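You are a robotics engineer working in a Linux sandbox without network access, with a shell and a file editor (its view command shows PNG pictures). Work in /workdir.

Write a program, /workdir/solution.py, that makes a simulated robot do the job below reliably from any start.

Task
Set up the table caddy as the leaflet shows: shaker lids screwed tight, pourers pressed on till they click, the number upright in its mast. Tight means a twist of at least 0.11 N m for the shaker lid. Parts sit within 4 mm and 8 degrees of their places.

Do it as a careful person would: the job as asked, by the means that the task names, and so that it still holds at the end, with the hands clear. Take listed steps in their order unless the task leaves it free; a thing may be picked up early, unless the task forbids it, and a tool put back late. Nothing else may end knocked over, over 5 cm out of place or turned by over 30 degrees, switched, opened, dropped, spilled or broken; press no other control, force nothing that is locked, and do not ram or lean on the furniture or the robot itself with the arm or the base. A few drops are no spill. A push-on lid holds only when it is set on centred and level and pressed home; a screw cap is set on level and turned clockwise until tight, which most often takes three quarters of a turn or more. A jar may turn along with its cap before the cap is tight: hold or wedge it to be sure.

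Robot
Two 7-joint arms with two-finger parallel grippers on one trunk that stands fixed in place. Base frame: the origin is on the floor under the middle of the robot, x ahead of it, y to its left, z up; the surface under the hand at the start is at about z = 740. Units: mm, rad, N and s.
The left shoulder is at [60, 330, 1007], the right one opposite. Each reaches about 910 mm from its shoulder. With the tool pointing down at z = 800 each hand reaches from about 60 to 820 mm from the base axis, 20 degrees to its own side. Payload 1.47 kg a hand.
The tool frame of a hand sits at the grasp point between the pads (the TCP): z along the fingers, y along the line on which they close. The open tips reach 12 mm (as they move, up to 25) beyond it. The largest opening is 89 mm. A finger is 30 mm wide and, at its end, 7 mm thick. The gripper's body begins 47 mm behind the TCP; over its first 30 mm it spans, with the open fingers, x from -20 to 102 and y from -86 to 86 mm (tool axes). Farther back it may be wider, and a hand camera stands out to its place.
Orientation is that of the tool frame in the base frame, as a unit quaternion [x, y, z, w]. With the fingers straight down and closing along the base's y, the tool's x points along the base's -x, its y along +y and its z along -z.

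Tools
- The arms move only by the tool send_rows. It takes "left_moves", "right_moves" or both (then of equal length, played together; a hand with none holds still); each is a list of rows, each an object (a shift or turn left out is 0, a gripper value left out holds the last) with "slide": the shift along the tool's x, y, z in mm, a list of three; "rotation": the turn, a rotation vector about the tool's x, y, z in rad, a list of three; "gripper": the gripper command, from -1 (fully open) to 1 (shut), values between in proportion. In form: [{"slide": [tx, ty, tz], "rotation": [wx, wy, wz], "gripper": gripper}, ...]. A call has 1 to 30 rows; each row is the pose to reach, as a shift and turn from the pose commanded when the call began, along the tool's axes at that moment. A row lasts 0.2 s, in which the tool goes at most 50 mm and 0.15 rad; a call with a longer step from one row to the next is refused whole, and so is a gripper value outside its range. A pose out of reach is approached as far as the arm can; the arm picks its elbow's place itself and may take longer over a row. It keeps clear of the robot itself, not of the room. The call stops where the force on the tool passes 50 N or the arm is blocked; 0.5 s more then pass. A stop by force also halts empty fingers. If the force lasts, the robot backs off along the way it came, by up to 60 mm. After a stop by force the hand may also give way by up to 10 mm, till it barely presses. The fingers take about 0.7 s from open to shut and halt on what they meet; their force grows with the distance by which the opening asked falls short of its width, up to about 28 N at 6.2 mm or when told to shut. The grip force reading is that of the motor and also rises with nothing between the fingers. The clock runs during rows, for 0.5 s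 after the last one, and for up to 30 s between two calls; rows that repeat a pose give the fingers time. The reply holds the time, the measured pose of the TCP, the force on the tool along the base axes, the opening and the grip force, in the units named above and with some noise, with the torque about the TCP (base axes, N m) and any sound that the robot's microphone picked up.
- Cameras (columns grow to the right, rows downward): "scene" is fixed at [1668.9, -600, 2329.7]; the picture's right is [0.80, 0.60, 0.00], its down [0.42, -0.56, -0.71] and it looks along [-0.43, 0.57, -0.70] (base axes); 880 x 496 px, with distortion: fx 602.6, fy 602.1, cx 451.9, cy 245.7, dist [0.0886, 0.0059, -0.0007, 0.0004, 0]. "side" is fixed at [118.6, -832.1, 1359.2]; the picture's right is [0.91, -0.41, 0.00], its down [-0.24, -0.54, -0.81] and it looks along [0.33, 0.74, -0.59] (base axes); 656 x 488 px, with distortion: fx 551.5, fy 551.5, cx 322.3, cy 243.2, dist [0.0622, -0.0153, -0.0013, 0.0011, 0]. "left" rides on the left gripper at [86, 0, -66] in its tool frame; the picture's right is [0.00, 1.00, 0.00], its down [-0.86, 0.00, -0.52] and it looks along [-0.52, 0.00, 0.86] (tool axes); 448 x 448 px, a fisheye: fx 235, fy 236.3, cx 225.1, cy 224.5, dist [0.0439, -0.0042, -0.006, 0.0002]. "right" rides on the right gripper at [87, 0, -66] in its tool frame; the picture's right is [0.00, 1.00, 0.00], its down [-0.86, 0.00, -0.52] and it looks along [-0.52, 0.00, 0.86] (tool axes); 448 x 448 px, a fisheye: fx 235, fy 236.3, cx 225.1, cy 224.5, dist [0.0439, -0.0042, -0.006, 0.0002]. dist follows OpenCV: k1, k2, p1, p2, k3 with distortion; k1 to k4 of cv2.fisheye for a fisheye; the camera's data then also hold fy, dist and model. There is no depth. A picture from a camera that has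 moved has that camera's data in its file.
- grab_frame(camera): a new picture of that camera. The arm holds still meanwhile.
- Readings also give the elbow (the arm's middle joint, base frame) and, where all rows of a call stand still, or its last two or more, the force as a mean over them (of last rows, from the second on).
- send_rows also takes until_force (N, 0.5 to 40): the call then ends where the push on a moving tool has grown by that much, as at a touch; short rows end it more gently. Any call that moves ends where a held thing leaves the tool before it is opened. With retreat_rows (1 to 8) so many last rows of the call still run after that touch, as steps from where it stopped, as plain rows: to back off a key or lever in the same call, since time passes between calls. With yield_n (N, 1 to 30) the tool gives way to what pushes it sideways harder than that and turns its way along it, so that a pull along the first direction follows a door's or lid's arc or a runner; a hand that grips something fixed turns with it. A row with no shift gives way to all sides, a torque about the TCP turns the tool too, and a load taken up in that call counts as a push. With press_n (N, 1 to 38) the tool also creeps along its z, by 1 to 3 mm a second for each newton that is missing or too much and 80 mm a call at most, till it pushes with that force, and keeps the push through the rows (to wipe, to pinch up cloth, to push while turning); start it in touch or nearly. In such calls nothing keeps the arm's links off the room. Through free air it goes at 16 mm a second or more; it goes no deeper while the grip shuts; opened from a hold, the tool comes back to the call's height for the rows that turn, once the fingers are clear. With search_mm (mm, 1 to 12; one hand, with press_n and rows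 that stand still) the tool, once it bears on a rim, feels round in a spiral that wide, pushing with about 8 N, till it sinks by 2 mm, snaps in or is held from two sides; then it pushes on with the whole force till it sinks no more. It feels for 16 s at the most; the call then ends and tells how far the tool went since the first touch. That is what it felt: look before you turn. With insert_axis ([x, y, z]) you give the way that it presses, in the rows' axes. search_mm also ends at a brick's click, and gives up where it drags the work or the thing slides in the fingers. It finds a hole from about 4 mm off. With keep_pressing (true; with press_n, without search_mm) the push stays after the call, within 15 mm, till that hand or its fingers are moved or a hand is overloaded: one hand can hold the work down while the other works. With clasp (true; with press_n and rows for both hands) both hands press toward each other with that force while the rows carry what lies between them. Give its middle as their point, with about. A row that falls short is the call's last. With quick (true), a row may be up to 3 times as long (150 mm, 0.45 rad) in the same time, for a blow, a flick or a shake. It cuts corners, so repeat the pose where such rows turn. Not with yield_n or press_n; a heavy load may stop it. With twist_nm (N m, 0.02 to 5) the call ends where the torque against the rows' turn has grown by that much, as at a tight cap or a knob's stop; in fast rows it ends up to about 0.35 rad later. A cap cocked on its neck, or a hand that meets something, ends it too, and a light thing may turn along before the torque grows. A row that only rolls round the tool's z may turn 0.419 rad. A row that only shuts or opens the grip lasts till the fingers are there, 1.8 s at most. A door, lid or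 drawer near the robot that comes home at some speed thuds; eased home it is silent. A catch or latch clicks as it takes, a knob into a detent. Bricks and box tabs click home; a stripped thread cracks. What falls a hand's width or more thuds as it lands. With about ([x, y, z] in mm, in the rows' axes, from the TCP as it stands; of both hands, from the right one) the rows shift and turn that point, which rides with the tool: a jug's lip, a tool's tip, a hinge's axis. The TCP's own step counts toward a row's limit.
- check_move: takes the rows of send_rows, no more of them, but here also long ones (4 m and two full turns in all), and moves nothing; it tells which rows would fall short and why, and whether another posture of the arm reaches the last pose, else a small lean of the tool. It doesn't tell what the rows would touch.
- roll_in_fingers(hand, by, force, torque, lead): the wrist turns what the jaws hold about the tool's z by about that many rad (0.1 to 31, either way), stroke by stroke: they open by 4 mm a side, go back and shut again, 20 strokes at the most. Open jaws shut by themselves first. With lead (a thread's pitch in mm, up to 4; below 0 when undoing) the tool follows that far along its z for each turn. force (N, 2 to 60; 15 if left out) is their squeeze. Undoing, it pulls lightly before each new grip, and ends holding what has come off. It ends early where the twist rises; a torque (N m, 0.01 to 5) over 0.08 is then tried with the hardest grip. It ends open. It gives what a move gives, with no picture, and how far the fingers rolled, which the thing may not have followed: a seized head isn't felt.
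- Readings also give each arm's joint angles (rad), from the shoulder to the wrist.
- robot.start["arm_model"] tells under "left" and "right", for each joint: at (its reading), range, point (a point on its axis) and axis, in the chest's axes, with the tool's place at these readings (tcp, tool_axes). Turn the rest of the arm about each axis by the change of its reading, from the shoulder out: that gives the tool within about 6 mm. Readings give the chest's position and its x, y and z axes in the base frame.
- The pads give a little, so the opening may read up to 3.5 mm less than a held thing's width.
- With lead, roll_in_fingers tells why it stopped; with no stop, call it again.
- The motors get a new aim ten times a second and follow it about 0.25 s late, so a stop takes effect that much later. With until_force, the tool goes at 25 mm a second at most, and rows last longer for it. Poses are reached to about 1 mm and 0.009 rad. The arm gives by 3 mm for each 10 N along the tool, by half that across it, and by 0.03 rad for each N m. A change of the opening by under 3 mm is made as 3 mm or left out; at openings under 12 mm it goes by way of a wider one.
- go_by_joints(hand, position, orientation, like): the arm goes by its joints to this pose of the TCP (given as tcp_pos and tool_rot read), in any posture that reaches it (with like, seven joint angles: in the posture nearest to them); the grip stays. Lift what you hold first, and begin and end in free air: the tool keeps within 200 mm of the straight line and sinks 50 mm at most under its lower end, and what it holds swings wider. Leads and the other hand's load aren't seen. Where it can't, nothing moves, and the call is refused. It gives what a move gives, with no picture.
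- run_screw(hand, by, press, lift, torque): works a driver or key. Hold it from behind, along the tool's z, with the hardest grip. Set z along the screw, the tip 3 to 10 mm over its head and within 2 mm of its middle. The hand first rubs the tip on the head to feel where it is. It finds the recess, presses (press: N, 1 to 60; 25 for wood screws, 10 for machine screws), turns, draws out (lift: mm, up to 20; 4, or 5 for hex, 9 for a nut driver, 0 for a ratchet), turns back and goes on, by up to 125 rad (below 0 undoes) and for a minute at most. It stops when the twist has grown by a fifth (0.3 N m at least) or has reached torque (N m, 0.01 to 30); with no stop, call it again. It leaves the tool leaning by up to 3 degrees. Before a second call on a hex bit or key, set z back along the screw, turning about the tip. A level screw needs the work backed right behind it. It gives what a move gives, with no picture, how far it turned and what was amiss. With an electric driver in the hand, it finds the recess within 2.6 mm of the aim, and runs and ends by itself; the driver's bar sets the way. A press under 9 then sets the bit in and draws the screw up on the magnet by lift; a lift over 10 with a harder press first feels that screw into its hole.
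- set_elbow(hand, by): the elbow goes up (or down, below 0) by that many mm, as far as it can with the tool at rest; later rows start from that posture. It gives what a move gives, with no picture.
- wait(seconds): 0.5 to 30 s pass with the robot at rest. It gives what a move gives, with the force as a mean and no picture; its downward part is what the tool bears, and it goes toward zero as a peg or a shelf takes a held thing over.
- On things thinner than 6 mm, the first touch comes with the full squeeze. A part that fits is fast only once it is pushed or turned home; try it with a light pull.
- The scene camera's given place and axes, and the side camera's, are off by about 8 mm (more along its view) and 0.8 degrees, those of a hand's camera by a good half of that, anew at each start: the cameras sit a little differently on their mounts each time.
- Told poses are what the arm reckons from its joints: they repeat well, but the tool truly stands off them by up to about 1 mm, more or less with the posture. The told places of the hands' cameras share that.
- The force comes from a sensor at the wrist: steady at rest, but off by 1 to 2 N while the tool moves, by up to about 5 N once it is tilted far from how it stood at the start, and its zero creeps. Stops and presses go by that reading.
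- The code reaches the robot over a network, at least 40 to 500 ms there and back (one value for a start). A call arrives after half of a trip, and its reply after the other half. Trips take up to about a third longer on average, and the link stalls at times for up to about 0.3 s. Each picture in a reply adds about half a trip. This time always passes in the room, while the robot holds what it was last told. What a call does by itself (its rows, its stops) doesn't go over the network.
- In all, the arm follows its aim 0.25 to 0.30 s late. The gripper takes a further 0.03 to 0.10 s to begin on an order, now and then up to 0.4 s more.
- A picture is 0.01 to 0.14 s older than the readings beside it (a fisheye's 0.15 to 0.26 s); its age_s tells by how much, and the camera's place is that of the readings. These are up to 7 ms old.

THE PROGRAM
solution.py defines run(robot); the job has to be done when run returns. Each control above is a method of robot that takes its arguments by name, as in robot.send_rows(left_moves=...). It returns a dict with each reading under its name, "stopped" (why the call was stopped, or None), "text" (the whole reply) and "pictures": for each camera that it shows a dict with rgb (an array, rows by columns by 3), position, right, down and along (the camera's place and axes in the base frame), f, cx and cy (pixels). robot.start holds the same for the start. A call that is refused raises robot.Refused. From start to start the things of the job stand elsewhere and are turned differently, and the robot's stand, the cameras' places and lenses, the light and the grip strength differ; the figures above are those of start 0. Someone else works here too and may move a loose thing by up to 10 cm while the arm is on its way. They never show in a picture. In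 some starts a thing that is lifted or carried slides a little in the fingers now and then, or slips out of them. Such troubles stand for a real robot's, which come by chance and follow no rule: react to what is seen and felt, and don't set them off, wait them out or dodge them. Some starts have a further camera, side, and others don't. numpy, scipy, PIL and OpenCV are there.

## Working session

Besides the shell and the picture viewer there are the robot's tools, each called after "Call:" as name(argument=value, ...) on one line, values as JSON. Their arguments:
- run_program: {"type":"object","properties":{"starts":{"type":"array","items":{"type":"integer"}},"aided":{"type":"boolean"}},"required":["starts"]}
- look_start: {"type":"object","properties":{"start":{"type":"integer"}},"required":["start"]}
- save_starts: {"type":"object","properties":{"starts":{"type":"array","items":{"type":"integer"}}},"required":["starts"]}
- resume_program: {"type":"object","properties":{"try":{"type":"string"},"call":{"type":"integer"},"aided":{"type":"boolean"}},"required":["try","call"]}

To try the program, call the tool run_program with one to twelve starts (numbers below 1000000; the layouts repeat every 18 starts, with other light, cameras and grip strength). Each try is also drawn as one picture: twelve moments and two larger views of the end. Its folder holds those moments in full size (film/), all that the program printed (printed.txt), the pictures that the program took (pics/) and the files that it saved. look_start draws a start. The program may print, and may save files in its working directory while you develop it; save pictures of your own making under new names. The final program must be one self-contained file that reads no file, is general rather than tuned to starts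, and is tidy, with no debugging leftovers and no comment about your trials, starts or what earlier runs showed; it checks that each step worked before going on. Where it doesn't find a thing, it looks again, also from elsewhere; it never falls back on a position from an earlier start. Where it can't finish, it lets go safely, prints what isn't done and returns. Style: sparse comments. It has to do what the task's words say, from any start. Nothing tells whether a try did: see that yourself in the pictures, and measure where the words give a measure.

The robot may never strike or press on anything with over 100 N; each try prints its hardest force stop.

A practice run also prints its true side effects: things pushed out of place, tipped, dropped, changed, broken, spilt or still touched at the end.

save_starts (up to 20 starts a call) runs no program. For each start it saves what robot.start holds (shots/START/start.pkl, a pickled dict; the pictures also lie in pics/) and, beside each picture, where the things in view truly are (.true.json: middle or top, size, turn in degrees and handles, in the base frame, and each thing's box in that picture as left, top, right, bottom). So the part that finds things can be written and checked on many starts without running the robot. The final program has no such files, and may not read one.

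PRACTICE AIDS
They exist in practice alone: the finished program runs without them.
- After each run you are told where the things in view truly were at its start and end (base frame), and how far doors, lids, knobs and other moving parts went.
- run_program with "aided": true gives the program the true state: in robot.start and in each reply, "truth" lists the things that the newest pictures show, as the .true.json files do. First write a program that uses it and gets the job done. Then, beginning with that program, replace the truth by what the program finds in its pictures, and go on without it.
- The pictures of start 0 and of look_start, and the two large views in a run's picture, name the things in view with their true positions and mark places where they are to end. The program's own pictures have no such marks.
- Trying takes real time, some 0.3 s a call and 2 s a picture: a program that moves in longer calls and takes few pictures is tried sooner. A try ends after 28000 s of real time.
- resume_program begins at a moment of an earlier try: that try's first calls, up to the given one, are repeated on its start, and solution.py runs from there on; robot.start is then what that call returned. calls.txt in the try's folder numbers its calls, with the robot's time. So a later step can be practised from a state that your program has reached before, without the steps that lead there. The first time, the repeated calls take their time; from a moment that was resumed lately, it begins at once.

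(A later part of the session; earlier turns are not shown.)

```bash
cd /workdir && ls && wc -l src/* && cat src/10_base.py src/40_hand.py
```

```text
dev
lm.py
mont.py
n.sh
notes.txt
pics
runs
shots
solution.py
src
src_v1
src_v2
src_v3
src_v4
src_v5
src_v6
src_v7
start0
tool_truth.py
v
   72 src/10_base.py
  139 src/20_view.py
   80 src/25_fit.py
  202 src/30_models.py
  238 src/35_find.py
  282 src/40_hand.py
  195 src/50_scene.py
  159 src/60_plan.py
  242 src/70_moves.py
  324 src/80_job.py
 1933 total
"""Sets up the table caddy: shakers, lids, cruets, pourers, mast and number card.

Lengths are in mm, angles in rad.  A tool pose is (x, y, z, yaw, lean): yaw is the way in which the
hand camera stands out and lean tips the fingers toward that side.  The jaws close level, unless a
sixth value banks the tool.
"""
from dataclasses import dataclass, replace
from itertools import product

import cv2
import numpy as np
from scipy import ndimage
from scipy.optimize import least_squares
from scipy.spatial.transform import Rotation

PI = np.pi
DEG = PI / 180
TABLE = 740.0
OPEN = 88.8
UP = np.array([0.0, 0.0, 1.0])
YAWS = np.arange(-180, 180, 10) * DEG


class Trouble(Exception):
    """A step did not work out and may be tried again."""


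class Lost(Trouble):
    def __init__(self, thing):
        super().__init__(f'the {thing.name} is not where it was')


def wrap(angle, period=2 * PI):
    return (angle + period / 2) % period - period / 2


def heading(yaw):
    return np.stack([np.cos(yaw), np.sin(yaw), np.zeros_like(yaw)], -1)


def axes(yaw, lean=0.0, bank=0.0):
    """Tool axes as columns; works on arrays too."""
    yaw, lean, bank = (np.asarray(angle, float)[..., None] for angle in np.broadcast_arrays(yaw, lean, bank))
    ahead, right = heading(yaw[..., 0]), heading(yaw[..., 0] - PI / 2)
    right, up = np.cos(bank) * right - np.sin(bank) * UP, np.cos(bank) * UP + np.sin(bank) * right
    return np.stack([np.cos(lean) * ahead + np.sin(lean) * up, right, np.sin(lean) * ahead - np.cos(lean) * up], -1)


def tool_of(poses):
    return axes(*np.moveaxis(poses[..., 3:], -1, 0))


def angles_of(tool):
    return np.array([np.arctan2(tool[0, 1], -tool[1, 1]), np.arctan2(tool[2, 0], -tool[2, 2]), -np.arcsin(tool[2, 1])])


def spin(yaw):
    return np.stack([heading(yaw), heading(yaw + PI / 2), UP], -1)


def shifted(pose, shift):
    return np.concatenate([pose[..., :3] + shift, pose[..., 3:]], -1)


def raised(pose, by):
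    return shifted(pose, by * UP)


def canted(pose, pivot, way, angle):
    """The pose tipped about a pivot toward a level direction."""
    turn = Rotation.from_rotvec(np.cross(UP, way) * angle).as_matrix()
    return np.r_[pivot + turn @ (pose[:3] - pivot), angles_of(turn @ tool_of(pose))]


# ---------------------------------------------------------------- an arm with its gripper

UPPER_ARM, FOREARM = 297.7, 351.2


def gripper_balls(opening):
    """Centres and radii of balls that cover the gripper, in tool axes."""
    finger = ([(x, 3.7, z, 4) for x in (-11, 0, 11) for z in (-4, -11)] + [(x, 6.5, z, 7) for x in (-8, 8) for z in (-19, -30)]
              + [(x, 12, -42, 12) for x in (-4, 4)] + [(0, 26, -62, 17)])
    body = ([(0, y, -64, 21) for y in (-30, 0, 30)] + [(0, y, -100, 38) for y in (-22, 22)]
            + [(0, 0, z, 46) for z in (-135, -172, -210, -247)] + [(-42, 0, -118, 26)]
            + [(84, y, -66, 21) for y in (-10, 10)] + [(72, 0, -95, 22), (52, 0, -125, 26)])
    return np.array([(x, side * (opening / 2 + y), fingertip(opening) + z, radius)
                     for x, y, z, radius in finger for side in (-1, 1)] + body)


def load_balls(kind, hold):
    """Points that cover a held thing, as balls in tool axes."""
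    points = np.vstack([oblong(2 * length, 2 * width, z, step=12)[:, 0] if radius == 0 else ring(radius, z, step=12)[:, 0]
                        for length, width, radius, low, high in SOLIDS[kind] for z in (low, (low + high) / 2)])
    return np.c_[hold[0] + points @ hold[1].T, np.zeros(len(points))]


def unit(vectors):
    return vectors / (np.linalg.norm(vectors, axis=-1, keepdims=True) + 1e-9)


def dot(a, b):
    return (a * b).sum(-1)


def between(start, end, step=40.0, turn=0.13):
    """Evenly spaced poses after start, up to end."""
    start, end = np.asarray(start, float), np.asarray(end, float)
    count = int(max(np.linalg.norm(end[:3] - start[:3]) / step, np.linalg.norm(end[3:] - start[3:]) / turn)) + 1
    return list(np.linspace(start, end, count + 1)[1:])


class Hand:
    def __init__(self, robot, name):
        self.robot, self.name, self.reply = robot, name, robot.start
        self.side = 1 if name == 'left' else -1
        self.shoulder = np.array(robot.start['chest position']) + [60, 330 * self.side, 0]
        self.mount, self.tint = np.zeros(6), None
        self.held, self.hold, self.first_hold, self.picked = None, None, None, None
        self.aim, self.clicks, self.misses = (self.tcp, self.tool), 0, []

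    def reading(self, key):
        return np.array(self.reply[f'{self.name}_{key}'], float)

    @property
    def tcp(self):
        return self.reading('tcp_pos')

    @property
    def tool(self):
        return Rotation.from_quat(self.reading('tool_rot')).as_matrix()

    @property
    def opening(self):
        return float(np.clip(self.reading('grip_width'), 0, OPEN))

    @property
    def force(self):
        return self.reading('mean force' if f'{self.name}_mean force' in self.reply else 'ft_force')

    @property
    def wrench(self):
        return np.r_[self.force, self.reading('wrist_torque')]

    @property
    def pose(self):
        return np.r_[self.tcp, angles_of(self.tool)[:2]]

    @property
    def roll(self):
        return self.side * self.reading('joint angles')[6]

    def rows(self, poses):
        origin, tool = self.aim
        rows, last = [], np.zeros(3)
        for pose in poses:
            turn = Rotation.from_matrix(tool.T @ tool_of(pose)).as_rotvec()
            last = min(turn, turn - 2 * PI * unit(turn), key=lambda vector: np.linalg.norm(vector - last))
            rows.append({'slide': ((pose[:3] - origin) @ tool).tolist(), 'rotation': last.tolist()})
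        return rows

    def call(self, rows, **options):
        origin, tool = self.aim
        if 'slide' in rows[-1]:
            origin, tool = origin + tool @ rows[-1]['slide'], tool @ Rotation.from_rotvec(rows[-1]['rotation']).as_matrix()
        reply = self.robot.send_rows(**{f'{self.name}_moves': rows}, **options)
        return self.take_in(reply, None if 'press_n' in options else (origin, tool))

    def swing(self, pose):
        """Goes by the joints to a pose nearby, so that the elbow stays up and the shoulder does not wind."""
        _, bend, roll, forearm = self.posture(pose)
        wrist, tool = forearm[0] - self.shoulder, tool_of(pose)
        elbow = wrist + FOREARM * unit(forearm[1] - forearm[0])
        like = np.array([-self.side * np.arctan2(wrist[1], wrist[0]), np.arctan2(elbow[:2] @ unit(wrist[:2]), elbow[2]) - 0.18, 0,
                         np.arccos(0.999 * unit(elbow) @ unit(wrist - elbow)) + 0.45, 0, bend, self.side * roll])
        try:
            reply = self.robot.go_by_joints(hand=self.name, position=pose[:3].tolist(), like=like.tolist(),
                                            orientation=Rotation.from_matrix(tool).as_quat().tolist())
        except self.robot.Refused:
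            return self.line_to(pose)
        return self.take_in(reply, (pose[:3], tool))

    def take_in(self, reply, aim):
        """Notes the outcome of a move; returns why it was stopped, if it was."""
        self.reply, stopped = reply, reply['stopped'] or ''
        short = stopped or any('out of reach' in key for key in reply)
        self.aim = aim if aim and not short else (self.tcp, self.tool)
        self.clicks += 'snap' in str(self.reply.get('heard'))
        if self.held:
            thing = self.held
            thing.position, thing.frame = self.tcp + self.tool @ self.hold[0], self.tool @ self.hold[1]
            if 'left the tool' in stopped:
                self.reply = self.robot.wait(seconds=1)
            if self.opening < 1:
                self.held = None
                raise Trouble(f'the {thing.name} slipped out of the hand')
        return stopped

    def follow(self, poses, **options):
        for first in range(0, len(poses), 20):
            part = list(poses[first:first + 20])
            stopped = self.call(self.rows(part + part[-1:] * 2), **options)
            if stopped:
                return stopped
            if np.linalg.norm(self.aim[0] - part[-1][:3]) > 8 or np.abs(self.aim[1] - tool_of(part[-1])).max() > 0.08:
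                return 'out of reach'
        return None

    def near(self, pose):
        """The present pose, with its yaw counted from the side of this one."""
        here = self.pose
        here[3] = pose[3] + wrap(here[3] - pose[3])
        return here

    def line_to(self, pose, step=30.0, **options):
        return self.follow(between(self.near(pose), pose, step), **options)

    def expect_free(self, stopped, goal):
        if stopped:
            self.misses.append(goal)
            raise Trouble(f'the {self.name} hand was stopped: {stopped}')

    def move(self, pose, step=30.0, **options):
        self.expect_free(self.line_to(pose, step, **options), pose)

    def grip(self, opening):
        self.call([{'gripper': 1 - 2 * opening / OPEN}])
        if abs(self.opening - opening) > 2:
            self.call([{}] * 2)

    def search(self):
        """Feels round for the hole on whose rim the held thing stands."""
        self.call([{}] * 3, press_n=6, search_mm=4, insert_axis=(-UP @ self.tool).tolist())
        self.line_to(raised(self.pose, -3), 0.7, until_force=1)

    def look(self):
        if np.linalg.norm(self.aim[0] - self.tcp) > 1.2:
            self.aim = self.tcp, self.tool
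        view = View(self.robot.grab_frame(camera=self.name)['pictures'][self.name], self.tcp, self.tool, self.opening, self.mount)
        view.balance(np.median(unit(view.counter_colours()), 0) if self.tint is None else self.tint)
        return view

    def calibrate(self, views, caddy):
        tint = np.median(unit(np.vstack([view.counter_colours() for view in views])), 0)
        for view in views:
            view.balance(tint)
        mount, caddy, misfits = calibrate(views, caddy)
        if max(misfits) > 0.7:
            raise Trouble('the pictures of the caddy do not agree')
        self.mount, self.tint = mount, tint
        return caddy

    def posture(self, poses):
        """Spare reach, bend of the wrist, roll of the last joint and balls along the forearm, with the elbow up."""
        tool = tool_of(poses)
        along = tool[..., 2]
        flange = poses[..., :3] - 247 * along - self.shoulder
        outward = unit(flange - dot(flange, along)[..., None] * along)
        wrist = flange - 76 * outward
        stretch = np.linalg.norm(wrist, axis=-1)
        corner = np.arccos(np.clip((stretch ** 2 + FOREARM ** 2 - UPPER_ARM ** 2) / (2 * FOREARM * stretch), -1, 1))
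        bend = np.arctan2(-dot(wrist, along), dot(wrist, outward)) + 77.25 * DEG - corner
        roll = np.arctan2(dot(outward, tool[..., 1]), dot(outward, tool[..., 0]))
        back = unit(-wrist)
        forearm = np.cos(corner)[..., None] * back + np.sin(corner)[..., None] * unit(UP - back[..., 2:] * back)
        return UPPER_ARM + FOREARM - stretch, bend, roll, self.shoulder + wrist[..., None, :] + forearm[..., None, :] * [[0], [70], [140]]

    def strain(self, poses):
        """How awkward poses are for the arm, or near to one that failed; infinite where they are out of its reach."""
        spare, bend, roll, _ = self.posture(poses)
        cost = (3 * np.exp(-np.maximum(spare, 0) / 25) + 6 * np.maximum(0.65 - bend, 0) + 3 * np.maximum(bend - 2.1, 0)
                + 1.5 * np.maximum(np.abs(roll) - 1.6, 0) ** 2 + np.maximum(spare - 420, 0) / 25)
        for miss in self.misses:
            off = poses[..., :5] - miss
            off = np.concatenate([off[..., :3] / 60, wrap(off[..., 3:]) / (0.7, 0.35)], -1)
            cost = cost + 4 * np.exp(-dot(off, off))
        return np.where((spare > 6) & (spare < 480) & (bend > 0.25) & (bend < 2.7) & (np.abs(roll) < 2.8), cost, np.inf)

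    def gaps(self, poses, things, opening, load=None):
        """For each pose, how far the hand and its load stay from each thing and, last, from the counter."""
        balls = gripper_balls(opening) if load is None else np.vstack([gripper_balls(opening), load])
        centres = poses[..., None, :3] + np.einsum('...ij,nj->...ni', tool_of(poses), balls[:, :3])
        centres = np.concatenate([centres, self.posture(poses)[3]], -2).astype(np.float32)
        radii = np.r_[balls[:, 3], 55, 55, 55]
        return np.stack([(thing.distance(centres) - radii).min(-1) for thing in things]
                        + [(centres[..., 2] - radii).min(-1) - TABLE], -1)

    def routes(self, start, goal, things, opening, load, margin, roll=None):
        """Ways from start to goal that rise over all things in between, the best first."""
        found = []
        roll = self.posture(start)[2] if roll is None else roll
        for turn, level in product((0, -2 * PI, 2 * PI), (False, True)):
            end = np.r_[goal[:3], start[3] + wrap(goal[3] - start[3]) + turn, goal[4]]
            stops = [start, end]
            if level:
                stops[1:1] = [np.r_[0.8 * a[:3] + 0.2 * b[:3], a[3], 0] for a, b in ((start, end), (end, start))]
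            straight = np.array([start] + [pose for a, b in zip(stops, stops[1:]) for pose in between(a, b, 28)])
            share = np.linspace(0, 1, len(straight))
            for pull in (0, 70, 150, 240):
                path = straight - np.outer(np.sin(PI * share) * pull, [1, 0, 0, 0, 0])
                rolls = np.unwrap(self.posture(path)[2])
                rolls += roll + wrap(rolls[0] - roll) - rolls[0]
                if np.abs(rolls).max() > max(2.9, abs(rolls[0]) + 0.05) or path[:, 0].min() < min(start[0], goal[0], 280) - 1:
                    continue
                lifts = np.arange(0, 300, 12.0)
                tight = self.gaps(path[:, None] + np.outer(lifts, [0, 0, 1, 0, 0]), things, opening, load).min(-1) < margin
                floor = path[:, 2] + np.where(tight, lifts + 12, 0).max(1)
                floor = (floor - 14 * np.maximum(np.abs(share - share[:, None]) * (len(share) - 1) - 2, 0)).max(1)
                path[:, 2] = np.minimum(np.maximum.accumulate(floor), np.maximum.accumulate(floor[::-1])[::-1])
                spare, bend, _, _ = self.posture(path)
                if (not tight[:, -1].any() and spare.min() > 0 and spare.max() < max(480, spare[0] + 5)
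                        and bend.min() > min(0.15, bend[0] - 0.02)):
                    strain = 60 * np.exp(-spare.min() / 20) + 60 * max(0.4 - bend.min(), 0) + max(spare.max() - 420, 0)
                    found.append((path[:, 2].mean() + 0.25 * pull + 20 * level + strain, path))
                    if path[:, 2].max() < max(start[2], goal[2]) + 60 and strain < 14:
                        break
        return [path for _, path in sorted(found, key=lambda entry: entry[0])]

    def route(self, goal, things, load):
        for margin in 32 if self.held else 40, 22, 14:
            paths = self.routes(self.pose, goal, things, self.opening, load, margin, self.roll)
            if paths:
                return paths[0]
        return None

    def back_out(self, things, load):
        """Goes to a pose nearby from which the arm can rise freely."""
        start = self.pose
        ends = np.array([shifted(start, far * heading(way) + up * UP) + [0, 0, 0, 0, lean]
                         for far, way, up, lean in product((50, 120), YAWS[::3], (0, 50), (0, -start[4]))])
        lines = np.linspace(start, ends, 7, axis=1)
        room = self.gaps(lines, things, self.opening, load).min(-1)
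        costs = self.strain(lines[:, -1]) + self.strain(raised(lines[:, -1], 120)) - np.minimum(room[:, -1], 30) / 10
        costs[room[:, 1:].min(1) < min(room[0, 0], 10) - 1] = np.inf
        if np.isfinite(costs).any():
            self.line_to(ends[costs.argmin()], 10, until_force=12)

    def travel(self, goal, things):
        """Goes to a pose: straight up, across above everything on the way, and straight down."""
        load = load_balls(self.held.kind, self.hold) if self.held else None
        path = self.route(goal, things, load)
        if path is None:
            self.back_out(things, load)
            path = self.route(goal, things, load)
        if path is None:
            self.misses.append(goal)
            raise Trouble(f'the {self.name} hand has no way there')
        if path[0, 2] > self.tcp[2] + 4:
            stopped = self.line_to(path[0])
            self.expect_free(self.swing(path[0]) if stopped == 'out of reach' else stopped, goal)
        for leg in np.array_split(path[1:], (len(path) + 3) // 5):
            self.expect_free(self.swing(leg[-1]), goal)
        if path[-1, 2] > goal[2] + 1:
            self.move(goal, 30 if path[-1, 2] > goal[2] + 150 else 5, until_force=12)
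```

```bash
cd /workdir && cat src/60_plan.py
```

```text
# ---------------------------------------------------------------- choosing hand and grasp

LEANS = np.array([0, 8, 16, 24, 32, -8, -16]) * DEG
HOVER = {'shaker': 55, 'cruet': 70, 'lid': 45, 'pourer': 50, 'mast': 45, 'card': 45}


@dataclass
class Goal:
    """Where a thing is to go: the place of its foot in a base's axes (or on the counter), and how it may be turned."""
    foot: np.ndarray
    base: object = None
    turns: tuple = ()
    pitch: int = 0
    rise: float = 15.0
    back: float = 0.0
    sweep: int = 0

    @property
    def place(self):
        return self.base.point(*self.foot) if self.base else self.foot

    def yaws(self, hold):
        """The hand's yaws that give the thing one of its turns."""
        if not self.turns:
            return YAWS
        way = axes(0.0, self.lean(hold)) @ hold[1][:, 2 if self.pitch else 0]
        return np.array(self.turns) + (self.base.yaw if self.base else 0) - np.arctan2(way[1], way[0])

    def lean(self, hold):
        upright = np.arctan2(hold[1][0, 2], -hold[1][2, 2])
        return min(wrap(upright + self.pitch * DEG), wrap(upright - self.pitch * DEG), key=abs)

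    def pose(self, hold, yaw):
        yaw, lean = np.broadcast_arrays(yaw, self.lean(hold))
        return np.concatenate([self.place - axes(yaw, lean) @ hold[0], yaw[..., None], lean[..., None]], -1)

    def lookout(self, pose):
        """From where the hand sees both its load and the goal."""
        return np.concatenate([pose[..., :3] + (self.rise + self.back / 2) * UP - self.back * heading(pose[..., 3]), pose[..., 3:]], -1)


def grasp(thing, yaw, lean):
    """The tool's pose for gripping a thing; for low things the fingers' lower corners just clear the counter."""
    point = thing.point(z=GRIP_HEIGHT[thing.kind])
    across, along = 0.0, {'shaker': 4, 'cruet': 4, 'mast': 9, 'card': 13}.get(thing.kind)
    if along is None or thing.pitch:
        pitch, slant = thing.pitch, lean
        if thing.kind == 'lid' and thing.lying:
            pitch, slant = 0, lean - np.copysign(PI / 2, lean)
        height = RESTS[thing.kind][pitch] + GRIP_HEIGHT[thing.kind] * np.cos(pitch * DEG)
        across = -7 * np.clip(slant / (25 * DEG), -1, 1)
        room = height - min(1.5, height / 3) - (15 - abs(across)) * abs(np.sin(slant))
        along = max(fingertip(thing.width) - room / np.cos(slant), 4)
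    yaw, lean = np.broadcast_arrays(yaw, lean)
    return np.concatenate([point - axes(yaw, lean) @ [across, 0, along], yaw[..., None], lean[..., None]], -1)


def pressing(point, yaw, lean):
    """The tool's pose with the lowest edge of the fingertips across a point."""
    place = point - axes(yaw, lean) @ [-15 * np.sign(lean), 0, fingertip(13)]
    return np.stack(np.broadcast_arrays(*np.moveaxis(place, -1, 0), yaw, lean), -1)


def hold_of(thing, pose):
    tool = tool_of(pose)
    return (thing.position - pose[:3]) @ tool, tool.T @ thing.frame


def crowding(gaps):
    things, counter = gaps[..., :-1], gaps[..., -1]
    return np.where((things.min(-1) > 2.5) & (counter > 0), 8 * np.exp(-np.maximum(things, 0) / 6).sum(-1), np.inf)


def pick_costs(hand, poses, opening, hover, things):
    levels = poses[:, None] + np.outer([0, 25, hover + 25], [0, 0, 1, 0, 0])
    return hand.strain(levels).max(1) + crowding(hand.gaps(levels, things, opening)).max(1)


def set_costs(hand, width, hold, goal, things):
    """Cost of each of the goal's yaws; with a sweep, of turning on clockwise by so many steps at least."""
    poses = goal.pose(hold, goal.yaws(hold))
    levels = np.stack([poses, raised(poses, 25), raised(poses, goal.rise + 25), goal.lookout(poses)], 1)
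    others = [thing for thing in things if thing is not goal.base or thing.kind in ('caddy', 'holder')]
    strain, crowded = hand.strain(levels), crowding(hand.gaps(levels, others, width + 13))
    costs = strain.max(1) + crowded.max(1)
    if goal.sweep:
        rolls, seated = hand.posture(poses)[2], strain[:, :2].max(1) + crowded[:, :2].max(1)
        turned = [np.where(np.abs(rolls - np.roll(rolls, k)) < PI, np.roll(seated, k), np.inf) for k in range(2 * goal.sweep)]
        costs = np.maximum(costs, np.minimum(np.max(turned, 0), np.max(turned[:goal.sweep + 1], 0) + 2.5))
    return costs


def grasp_ways(thing, goal):
    """Leans and yaws at which a thing may be gripped.  A quarter turn is made by leaning one way, then the other;
    of the things that lie, only a pourer goes straight to its seat."""
    turn = thing.pitch - goal.pitch
    if turn > 90 or turn and goal.base and thing.kind != 'pourer':
        return []
    on_end = not thing.lying and thing.kind not in FLAT
    if turn == 90:
        ways = [(lean * DEG, PI * (lean > 0)) for lean in (48, 55, 62, -28, -35) if lean > 0 or not goal.base]
    else:
        ways = product(LEANS, [0]) if on_end else product(np.r_[LEANS, -24 * DEG], (0, PI))
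    return [(lean, YAWS if on_end else np.array([thing.yaw + side])) for lean, side in ways]


@dataclass
class Move:
    cost: float
    thing: Thing
    hand: Hand
    yaw: float
    lean: float
    set_yaw: float


def moves(hands, thing, goal, things):
    """All ways of taking a thing to a goal with one grasp, the best first."""
    found = []
    for hand in hands:
        for lean, yaws in grasp_ways(thing, goal):
            poses = grasp(thing, yaws, lean)
            picks = pick_costs(hand, poses, thing.jaws, HOVER[thing.kind], things)
            picks += abs(lean) * (1 if thing.pitch or thing.kind == 'pourer' else 3) + 2 * (lean < -25 * DEG)
            if np.isfinite(picks).any():
                hold = hold_of(thing, poses[0])
                ends = goal.yaws(hold)
                costs = picks[:, None] + set_costs(hand, thing.width, hold, goal, things)
                costs += 0.2 * np.abs(wrap(yaws[:, None] - ends))
                for pick in np.argsort(costs.min(1))[:9:4]:
                    found.append(Move(costs[pick].min(), thing, hand, yaws[pick], lean, ends[costs[pick].argmin()]))
    return sorted((move for move in found if np.isfinite(move.cost)), key=lambda move: move.cost)


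def pushes(hands, thing, things, inland):
    """Ways of pushing a thing to a roomy place with the shut fingertips, as (cost, hand, start, end), the best first."""
    middle, found = thing.point(z=SOLIDS[thing.kind][0][4] / 2), []
    tip = np.r_[middle[:2], max(middle[2] - 4, TABLE + 3)]
    things = [other for other in things if other.distance(middle) < 450]
    for way, length in product(YAWS, (60, 110, 170)):
        ahead = heading(way)
        track = middle + np.outer(np.linspace(0, length, 12), ahead)
        track[-1, 2] = TABLE + 12
        room = np.min([other.distance(track) for other in things], 0)
        if room.min() < min(room[0], WIDTHS[thing.kind] / 2) - 3 or room[-1] < 35 or inland(track[-1]) < 40:
            continue
        gain = min(room[-1], 90) / 15 - max(track[-1, 0] - 600, 0) / 40
        for hand, lean, aside in product(hands, np.array([0, 24, 45, -24]) * DEG, (-5, 5)):
            course = tip + aside * heading(way + PI / 2) + np.outer(np.linspace(-30, length - 25, 5), ahead)
            poses = pressing(course[:, None], way + YAWS[::3], lean)
            poses = poses[:, np.isfinite(hand.strain(poses).max(0))]
            costs = hand.strain(poses).max(0) + crowding(hand.gaps(poses, things, 0)).max(0) - gain
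            for back in (0, 12, 25, 50) if np.isfinite(costs).any() else ():
                starts = shifted(poses[0], -back * ahead)
                total = costs + pick_costs(hand, starts, 0, 50, things + [thing]) + (length + back) / 80
                found.append((total.min(), hand, starts[total.argmin()], poses[-1, total.argmin()]))
    return sorted((push for push in found if np.isfinite(push[0])), key=lambda push: push[0])
```

```bash
cd /workdir && cat src/70_moves.py
```

```text
# ---------------------------------------------------------------- looking, fetching and bringing

class Worker:
    def __init__(self, robot):
        self.hands = [Hand(robot, 'left'), Hand(robot, 'right')]
        self.scene = Scene()

    def obstacles(self, hand, *but):
        other = self.hands[hand is self.hands[0]]
        return self.scene.but(hand.held, *but) + [Thing('hand', 'hand', other.tcp, np.eye(3))]

    def go(self, hand, pose):
        hand.travel(np.array(pose, float), self.obstacles(hand))

    def park(self, hand):
        rest = np.array([310, 450 * hand.side, 1050, 50 * DEG * hand.side, 0])
        if np.linalg.norm(hand.tcp - rest[:3]) > 30:
            self.go(hand, rest)

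    def use(self, hand):
        self.park(self.hands[hand is self.hands[0]])

    def survey(self, attempt):
        """Looks over the counter with both hands, calibrates their cameras on the caddy and finds all things."""
        scout, before = self.hands[0], self.scene.get('caddy')
        self.use(scout)
        self.go(scout, (520, 0, 1060, 0, 10 * DEG))
        scout.grip(OPEN)
        caddy = find_caddy([scout.look()], COUNTER, before)
        x, y = np.clip(caddy[:2], (430, -100), (640, 100))
        views, vary = [], (attempt + 1) % 3 - 1
        for hand in self.hands:
            self.use(hand)
            hand.grip(OPEN)
            side, out, seen = hand.side, 40 - 40 * hand.side, []
            for ahead, aside, z, yaw, lean in (
                    (-70, y * side, 985, 0, 10), (-40, 60, 1030, -30, 15), (-40, 130 + out, 1000, -100, 10),
                    (-30, 250 + out, 1030, 0, 20), (-40, 220 + out, 1000, 80, 10), (-80, 280 + out, 1010, 135, 0)):
                yaw = (yaw - 15 * abs(vary)) * side
                self.go(hand, (x + ahead - 30 * abs(vary), (aside + 45 * vary) * side, z, yaw * DEG, lean * DEG))
                seen.append(hand.look())
            if hand.tint is None:
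                caddy = hand.calibrate(seen, caddy)
            views += seen
        caddy = fit(views, caddy_shape, standing(TABLE), find_caddy(views, COUNTER, before), (6, 6, 3 * DEG))
        self.scene.take_stock(views, caddy)
        if self.scene.lacking():
            raise Trouble('not found: ' + ', '.join(self.scene.lacking()))

    def follow_caddy(self, hand):
        """Finds the caddy again after it was moved, without putting the load down."""
        caddy, views = self.scene.get('caddy'), []
        hand.line_to(raised(hand.pose, 100), 20)
        for aside in -50, 50:
            self.go(hand, (min(caddy.position[0] - 50, 520), caddy.position[1] + aside, 1000, 0, 10 * DEG))
            views.append(hand.look())
        found = fit(views, caddy_shape, standing(TABLE), find_caddy(views, COUNTER, caddy), (6, 6, 3 * DEG))
        if found.score < SURE['caddy']:
            raise Lost(caddy)
        self.scene.put('caddy', found)

    def works(self, move, goal):
        """Whether the arm has a way for the whole of a move."""
        hand, thing = move.hand, move.thing
        pick = grasp(thing, move.yaw, move.lean)
        hover, hold = raised(pick, HOVER[thing.kind]), hold_of(thing, pick)
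        end = goal.pose(hold, move.set_yaw)
        there = hand.routes(hand.pose, hover, self.obstacles(hand), thing.jaws, None, 22, hand.roll)
        on = hand.routes(hover, goal.lookout(end), self.obstacles(hand, thing), thing.width, load_balls(thing.kind, hold), 14)
        return bool(there and on)

    def choose(self, things, goal, limit=np.inf):
        found = [move for thing in things for move in moves(self.hands, thing, goal, self.scene.but(thing)) if move.cost < limit]
        found = sorted(found, key=lambda move: move.cost)[:12]
        for move in found:
            self.use(move.hand)
            if self.works(move, goal):
                return move
        for move in found[:1]:
            move.hand.misses.append(grasp(move.thing, move.yaw, move.lean))
        return None

    def stopovers(self, thing, goal):
        """Places on the counter from which a thing can be taken to its goal, as goals, the best first."""
        pitch = 90 if thing.pitch and (thing.kind == 'pourer' or not goal.base) else 0
        yaws = np.arange(0, 360, 40) * DEG if pitch or thing.kind in FLAT else [0.0]
        others, options = self.scene.but(thing), []
        for spot, yaw in product(self.scene.free_spots(thing, goal.place), yaws):
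            there = Thing(thing.name, thing.kind, *resting(thing.kind, pitch)(np.r_[spot[:2], yaw]))
            onward = moves(self.hands, there, goal, others)
            if onward and min(other.distance(there.position) for other in others) > 30:
                stop = Goal(there.position, turns=(yaw,) * (len(yaws) > 1), pitch=pitch)
                options.append((onward[0].cost + np.linalg.norm((spot - thing.position)[:2]) / 200, stop))
        return [stop for _, stop in sorted(options, key=lambda option: option[0])]

    def restage(self, thing, goal):
        """Lays a thing where it can be taken to the goal or, failing that, to such a place; returns whether it did."""
        stops = self.stopovers(thing, goal)[:16] if thing.pitch or thing.kind not in FLAT else []
        for stop in stops:
            move = self.choose([thing], stop, 9)
            if move:
                self.take(move)
                self.put_down(move.hand, stop, move.set_yaw)
                return True
        return bool(thing.pitch and stops and not stops[0].pitch) and self.restage(thing, stops[0])

    def shift_clear(self, thing):
        """Lifts a fallen thing to a roomier place, as it lies; returns whether it did."""
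        for spot in self.scene.free_spots(thing, thing.position) if thing.pitch else []:
            stop = Goal(spot + RESTS[thing.kind][thing.pitch] * UP, pitch=thing.pitch)
            move = np.linalg.norm(spot - thing.position) > 50 and self.choose([thing], stop)
            if move:
                self.take(move)
                self.put_down(move.hand, stop, move.set_yaw)
                return True
        return False

    def push_clear(self, thing):
        for _, hand, start, end in pushes(self.hands, thing, self.scene.but(thing), self.scene.inland)[:12]:
            self.use(hand)
            hand.grip(0)
            if hand.route(raised(start, 50), self.obstacles(hand), None) is not None:
                self.go(hand, raised(start, 50))
                hand.move(start, 4, until_force=5)
                if hand.line_to(end, 4, until_force=5):
                    hand.misses.append(start)
                hand.line_to(shifted(hand.pose, 8 * unit(start[:3] - end[:3])))
                return

    def fetch(self, things, goal):
        """Picks up one of these things so that it can go to the goal, laying it elsewhere first if need be."""
        for hand in self.hands:
            if hand.held in things:
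                return Move(0, hand.held, hand, *hand.pose[3:], hand.pose[3])
        move = self.choose(things, goal, 7)
        for _ in range(4):
            if not move:
                things = sorted(things, key=lambda thing: thing.pitch)
                moved = any(self.restage(thing, goal) for thing in things)
                move = self.choose(things, goal)
                if not (move or moved or self.shift_clear(things[0])):
                    break
        if not move:
            if not things[0].base:
                self.push_clear(things[0])
            raise Trouble(f'no grasp takes the {things[0].name} to its place')
        self.take(move)
        return move

    def take(self, move):
        self.seize(move)
        move.thing.base = None
        move.hand.move(raised(move.hand.pose, 28), 12)

    def seize(self, move):
        hand, thing, kind = move.hand, move.thing, move.thing.kind
        directed = thing.lying or kind in FLAT
        yaw = move.yaw - directed * thing.yaw

        def pose():
            return grasp(thing, yaw + directed * thing.yaw, move.lean)

        hand.grip(thing.jaws)
        self.go(hand, raised(pose(), HOVER[kind]))
        view = hand.look()
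        if thing.base:
            self.scene.measure(thing.base.base or thing.base, [view])
        self.scene.measure(thing, [view], 4 if thing.base else 12)
        if kind == 'pourer' and thing.lying and self.scene.tipped_over(thing, view):
            raise Lost(thing)
        hand.move(raised(pose(), HOVER[kind] - 12))
        try:
            if hand.line_to(pose(), 5, until_force=8) and hand.tcp[2] > pose()[2] + 2.5:
                raise Lost(thing)
            self.scene.measure(thing, [hand.look()], 5, lenient=True)
            hand.call([{'gripper': 1}])
            if not -3.8 < hand.opening - thing.width < 2 or hand.opening < 1:
                raise Lost(thing)
        except Lost:
            hand.misses.append(pose())
            hand.grip(thing.jaws)
            hand.move(raised(hand.pose, HOVER[kind]))
            raise
        position, frame = hold_of(thing, hand.pose)
        grip = position + GRIP_HEIGHT[kind] * frame[:, 2]
        if directed:
            axis = frame[:, 2 if thing.lying else 0]
            frame = Rotation.align_vectors([axis * [1, 0, 1]], [axis])[0].as_matrix() @ frame
        hand.held, hand.picked = thing, hand.pose
        hand.hold = hand.first_hold = grip * [1, 0, 1] - GRIP_HEIGHT[kind] * frame[:, 2], frame

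    def bring(self, hand, goal, yaw, doubt):
        """Carries the held thing to just above its seat; returns the tool's pose at the seat."""
        caddy = self.scene.get('caddy')
        for _ in range(5):
            yaws = goal.yaws(hand.hold)
            costs = set_costs(hand, hand.opening, hand.hold, goal, self.obstacles(hand)) + np.abs(wrap(yaws - yaw))
            if not np.isfinite(costs).any():
                raise Trouble(f'the {hand.held.name} cannot be set down as it is held')
            yaw = yaws[costs.argmin()]
            planned = goal.pose(hand.hold, yaw)
            self.go(hand, goal.lookout(planned))
            view = hand.look()
            self.scene.measure_held(hand, view, doubt)
            if not self.scene.still_there(caddy, view):
                self.follow_caddy(hand)
                continue
            if goal.base is not caddy:
                self.scene.measure(goal.base, [view], 5)
            yaws = goal.yaws(hand.hold)
            pose = goal.pose(hand.hold, yaws[np.abs(wrap(yaws - yaw)).argmin()])
            if np.linalg.norm(pose[:3] - planned[:3]) < 8:
                hand.move(raised(pose, goal.rise), 15)
                return pose
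        raise Trouble(f'the place for the {hand.held.name} does not keep still')

    def let_go(self, hand, base, press=0.0):
        thing, hand.held = hand.held, None
        thing.base = base
        hand.follow([raised(hand.pose, -press)])
        hand.grip(min(hand.opening + 14, OPEN))
        hand.move(raised(hand.pose, HOVER[thing.kind]), 15)
        return thing

    def put_down(self, hand, goal, yaw):
        pose = goal.pose(hand.hold, yaw)
        self.go(hand, raised(pose, 30))
        hand.line_to(raised(pose, -4), 2.5, until_force=3)
        thing = self.let_go(hand, None, 1.5)
        grip = thing.point(z=GRIP_HEIGHT[thing.kind])
        thing.position, thing.frame = resting(thing.kind, goal.pitch)(np.r_[grip[:2], thing.yaw])

    def put_back(self, hand):
        """Sets the held thing down where it was picked up, by feel."""
        self.use(hand)
        self.go(hand, raised(hand.picked, 50))
        hand.line_to(raised(hand.picked, -3), 3, until_force=3)
        if hand.held.kind in FLAT and hand.tcp[2] > hand.picked[2] + 8:
            hand.search()
        self.let_go(hand, None)
```

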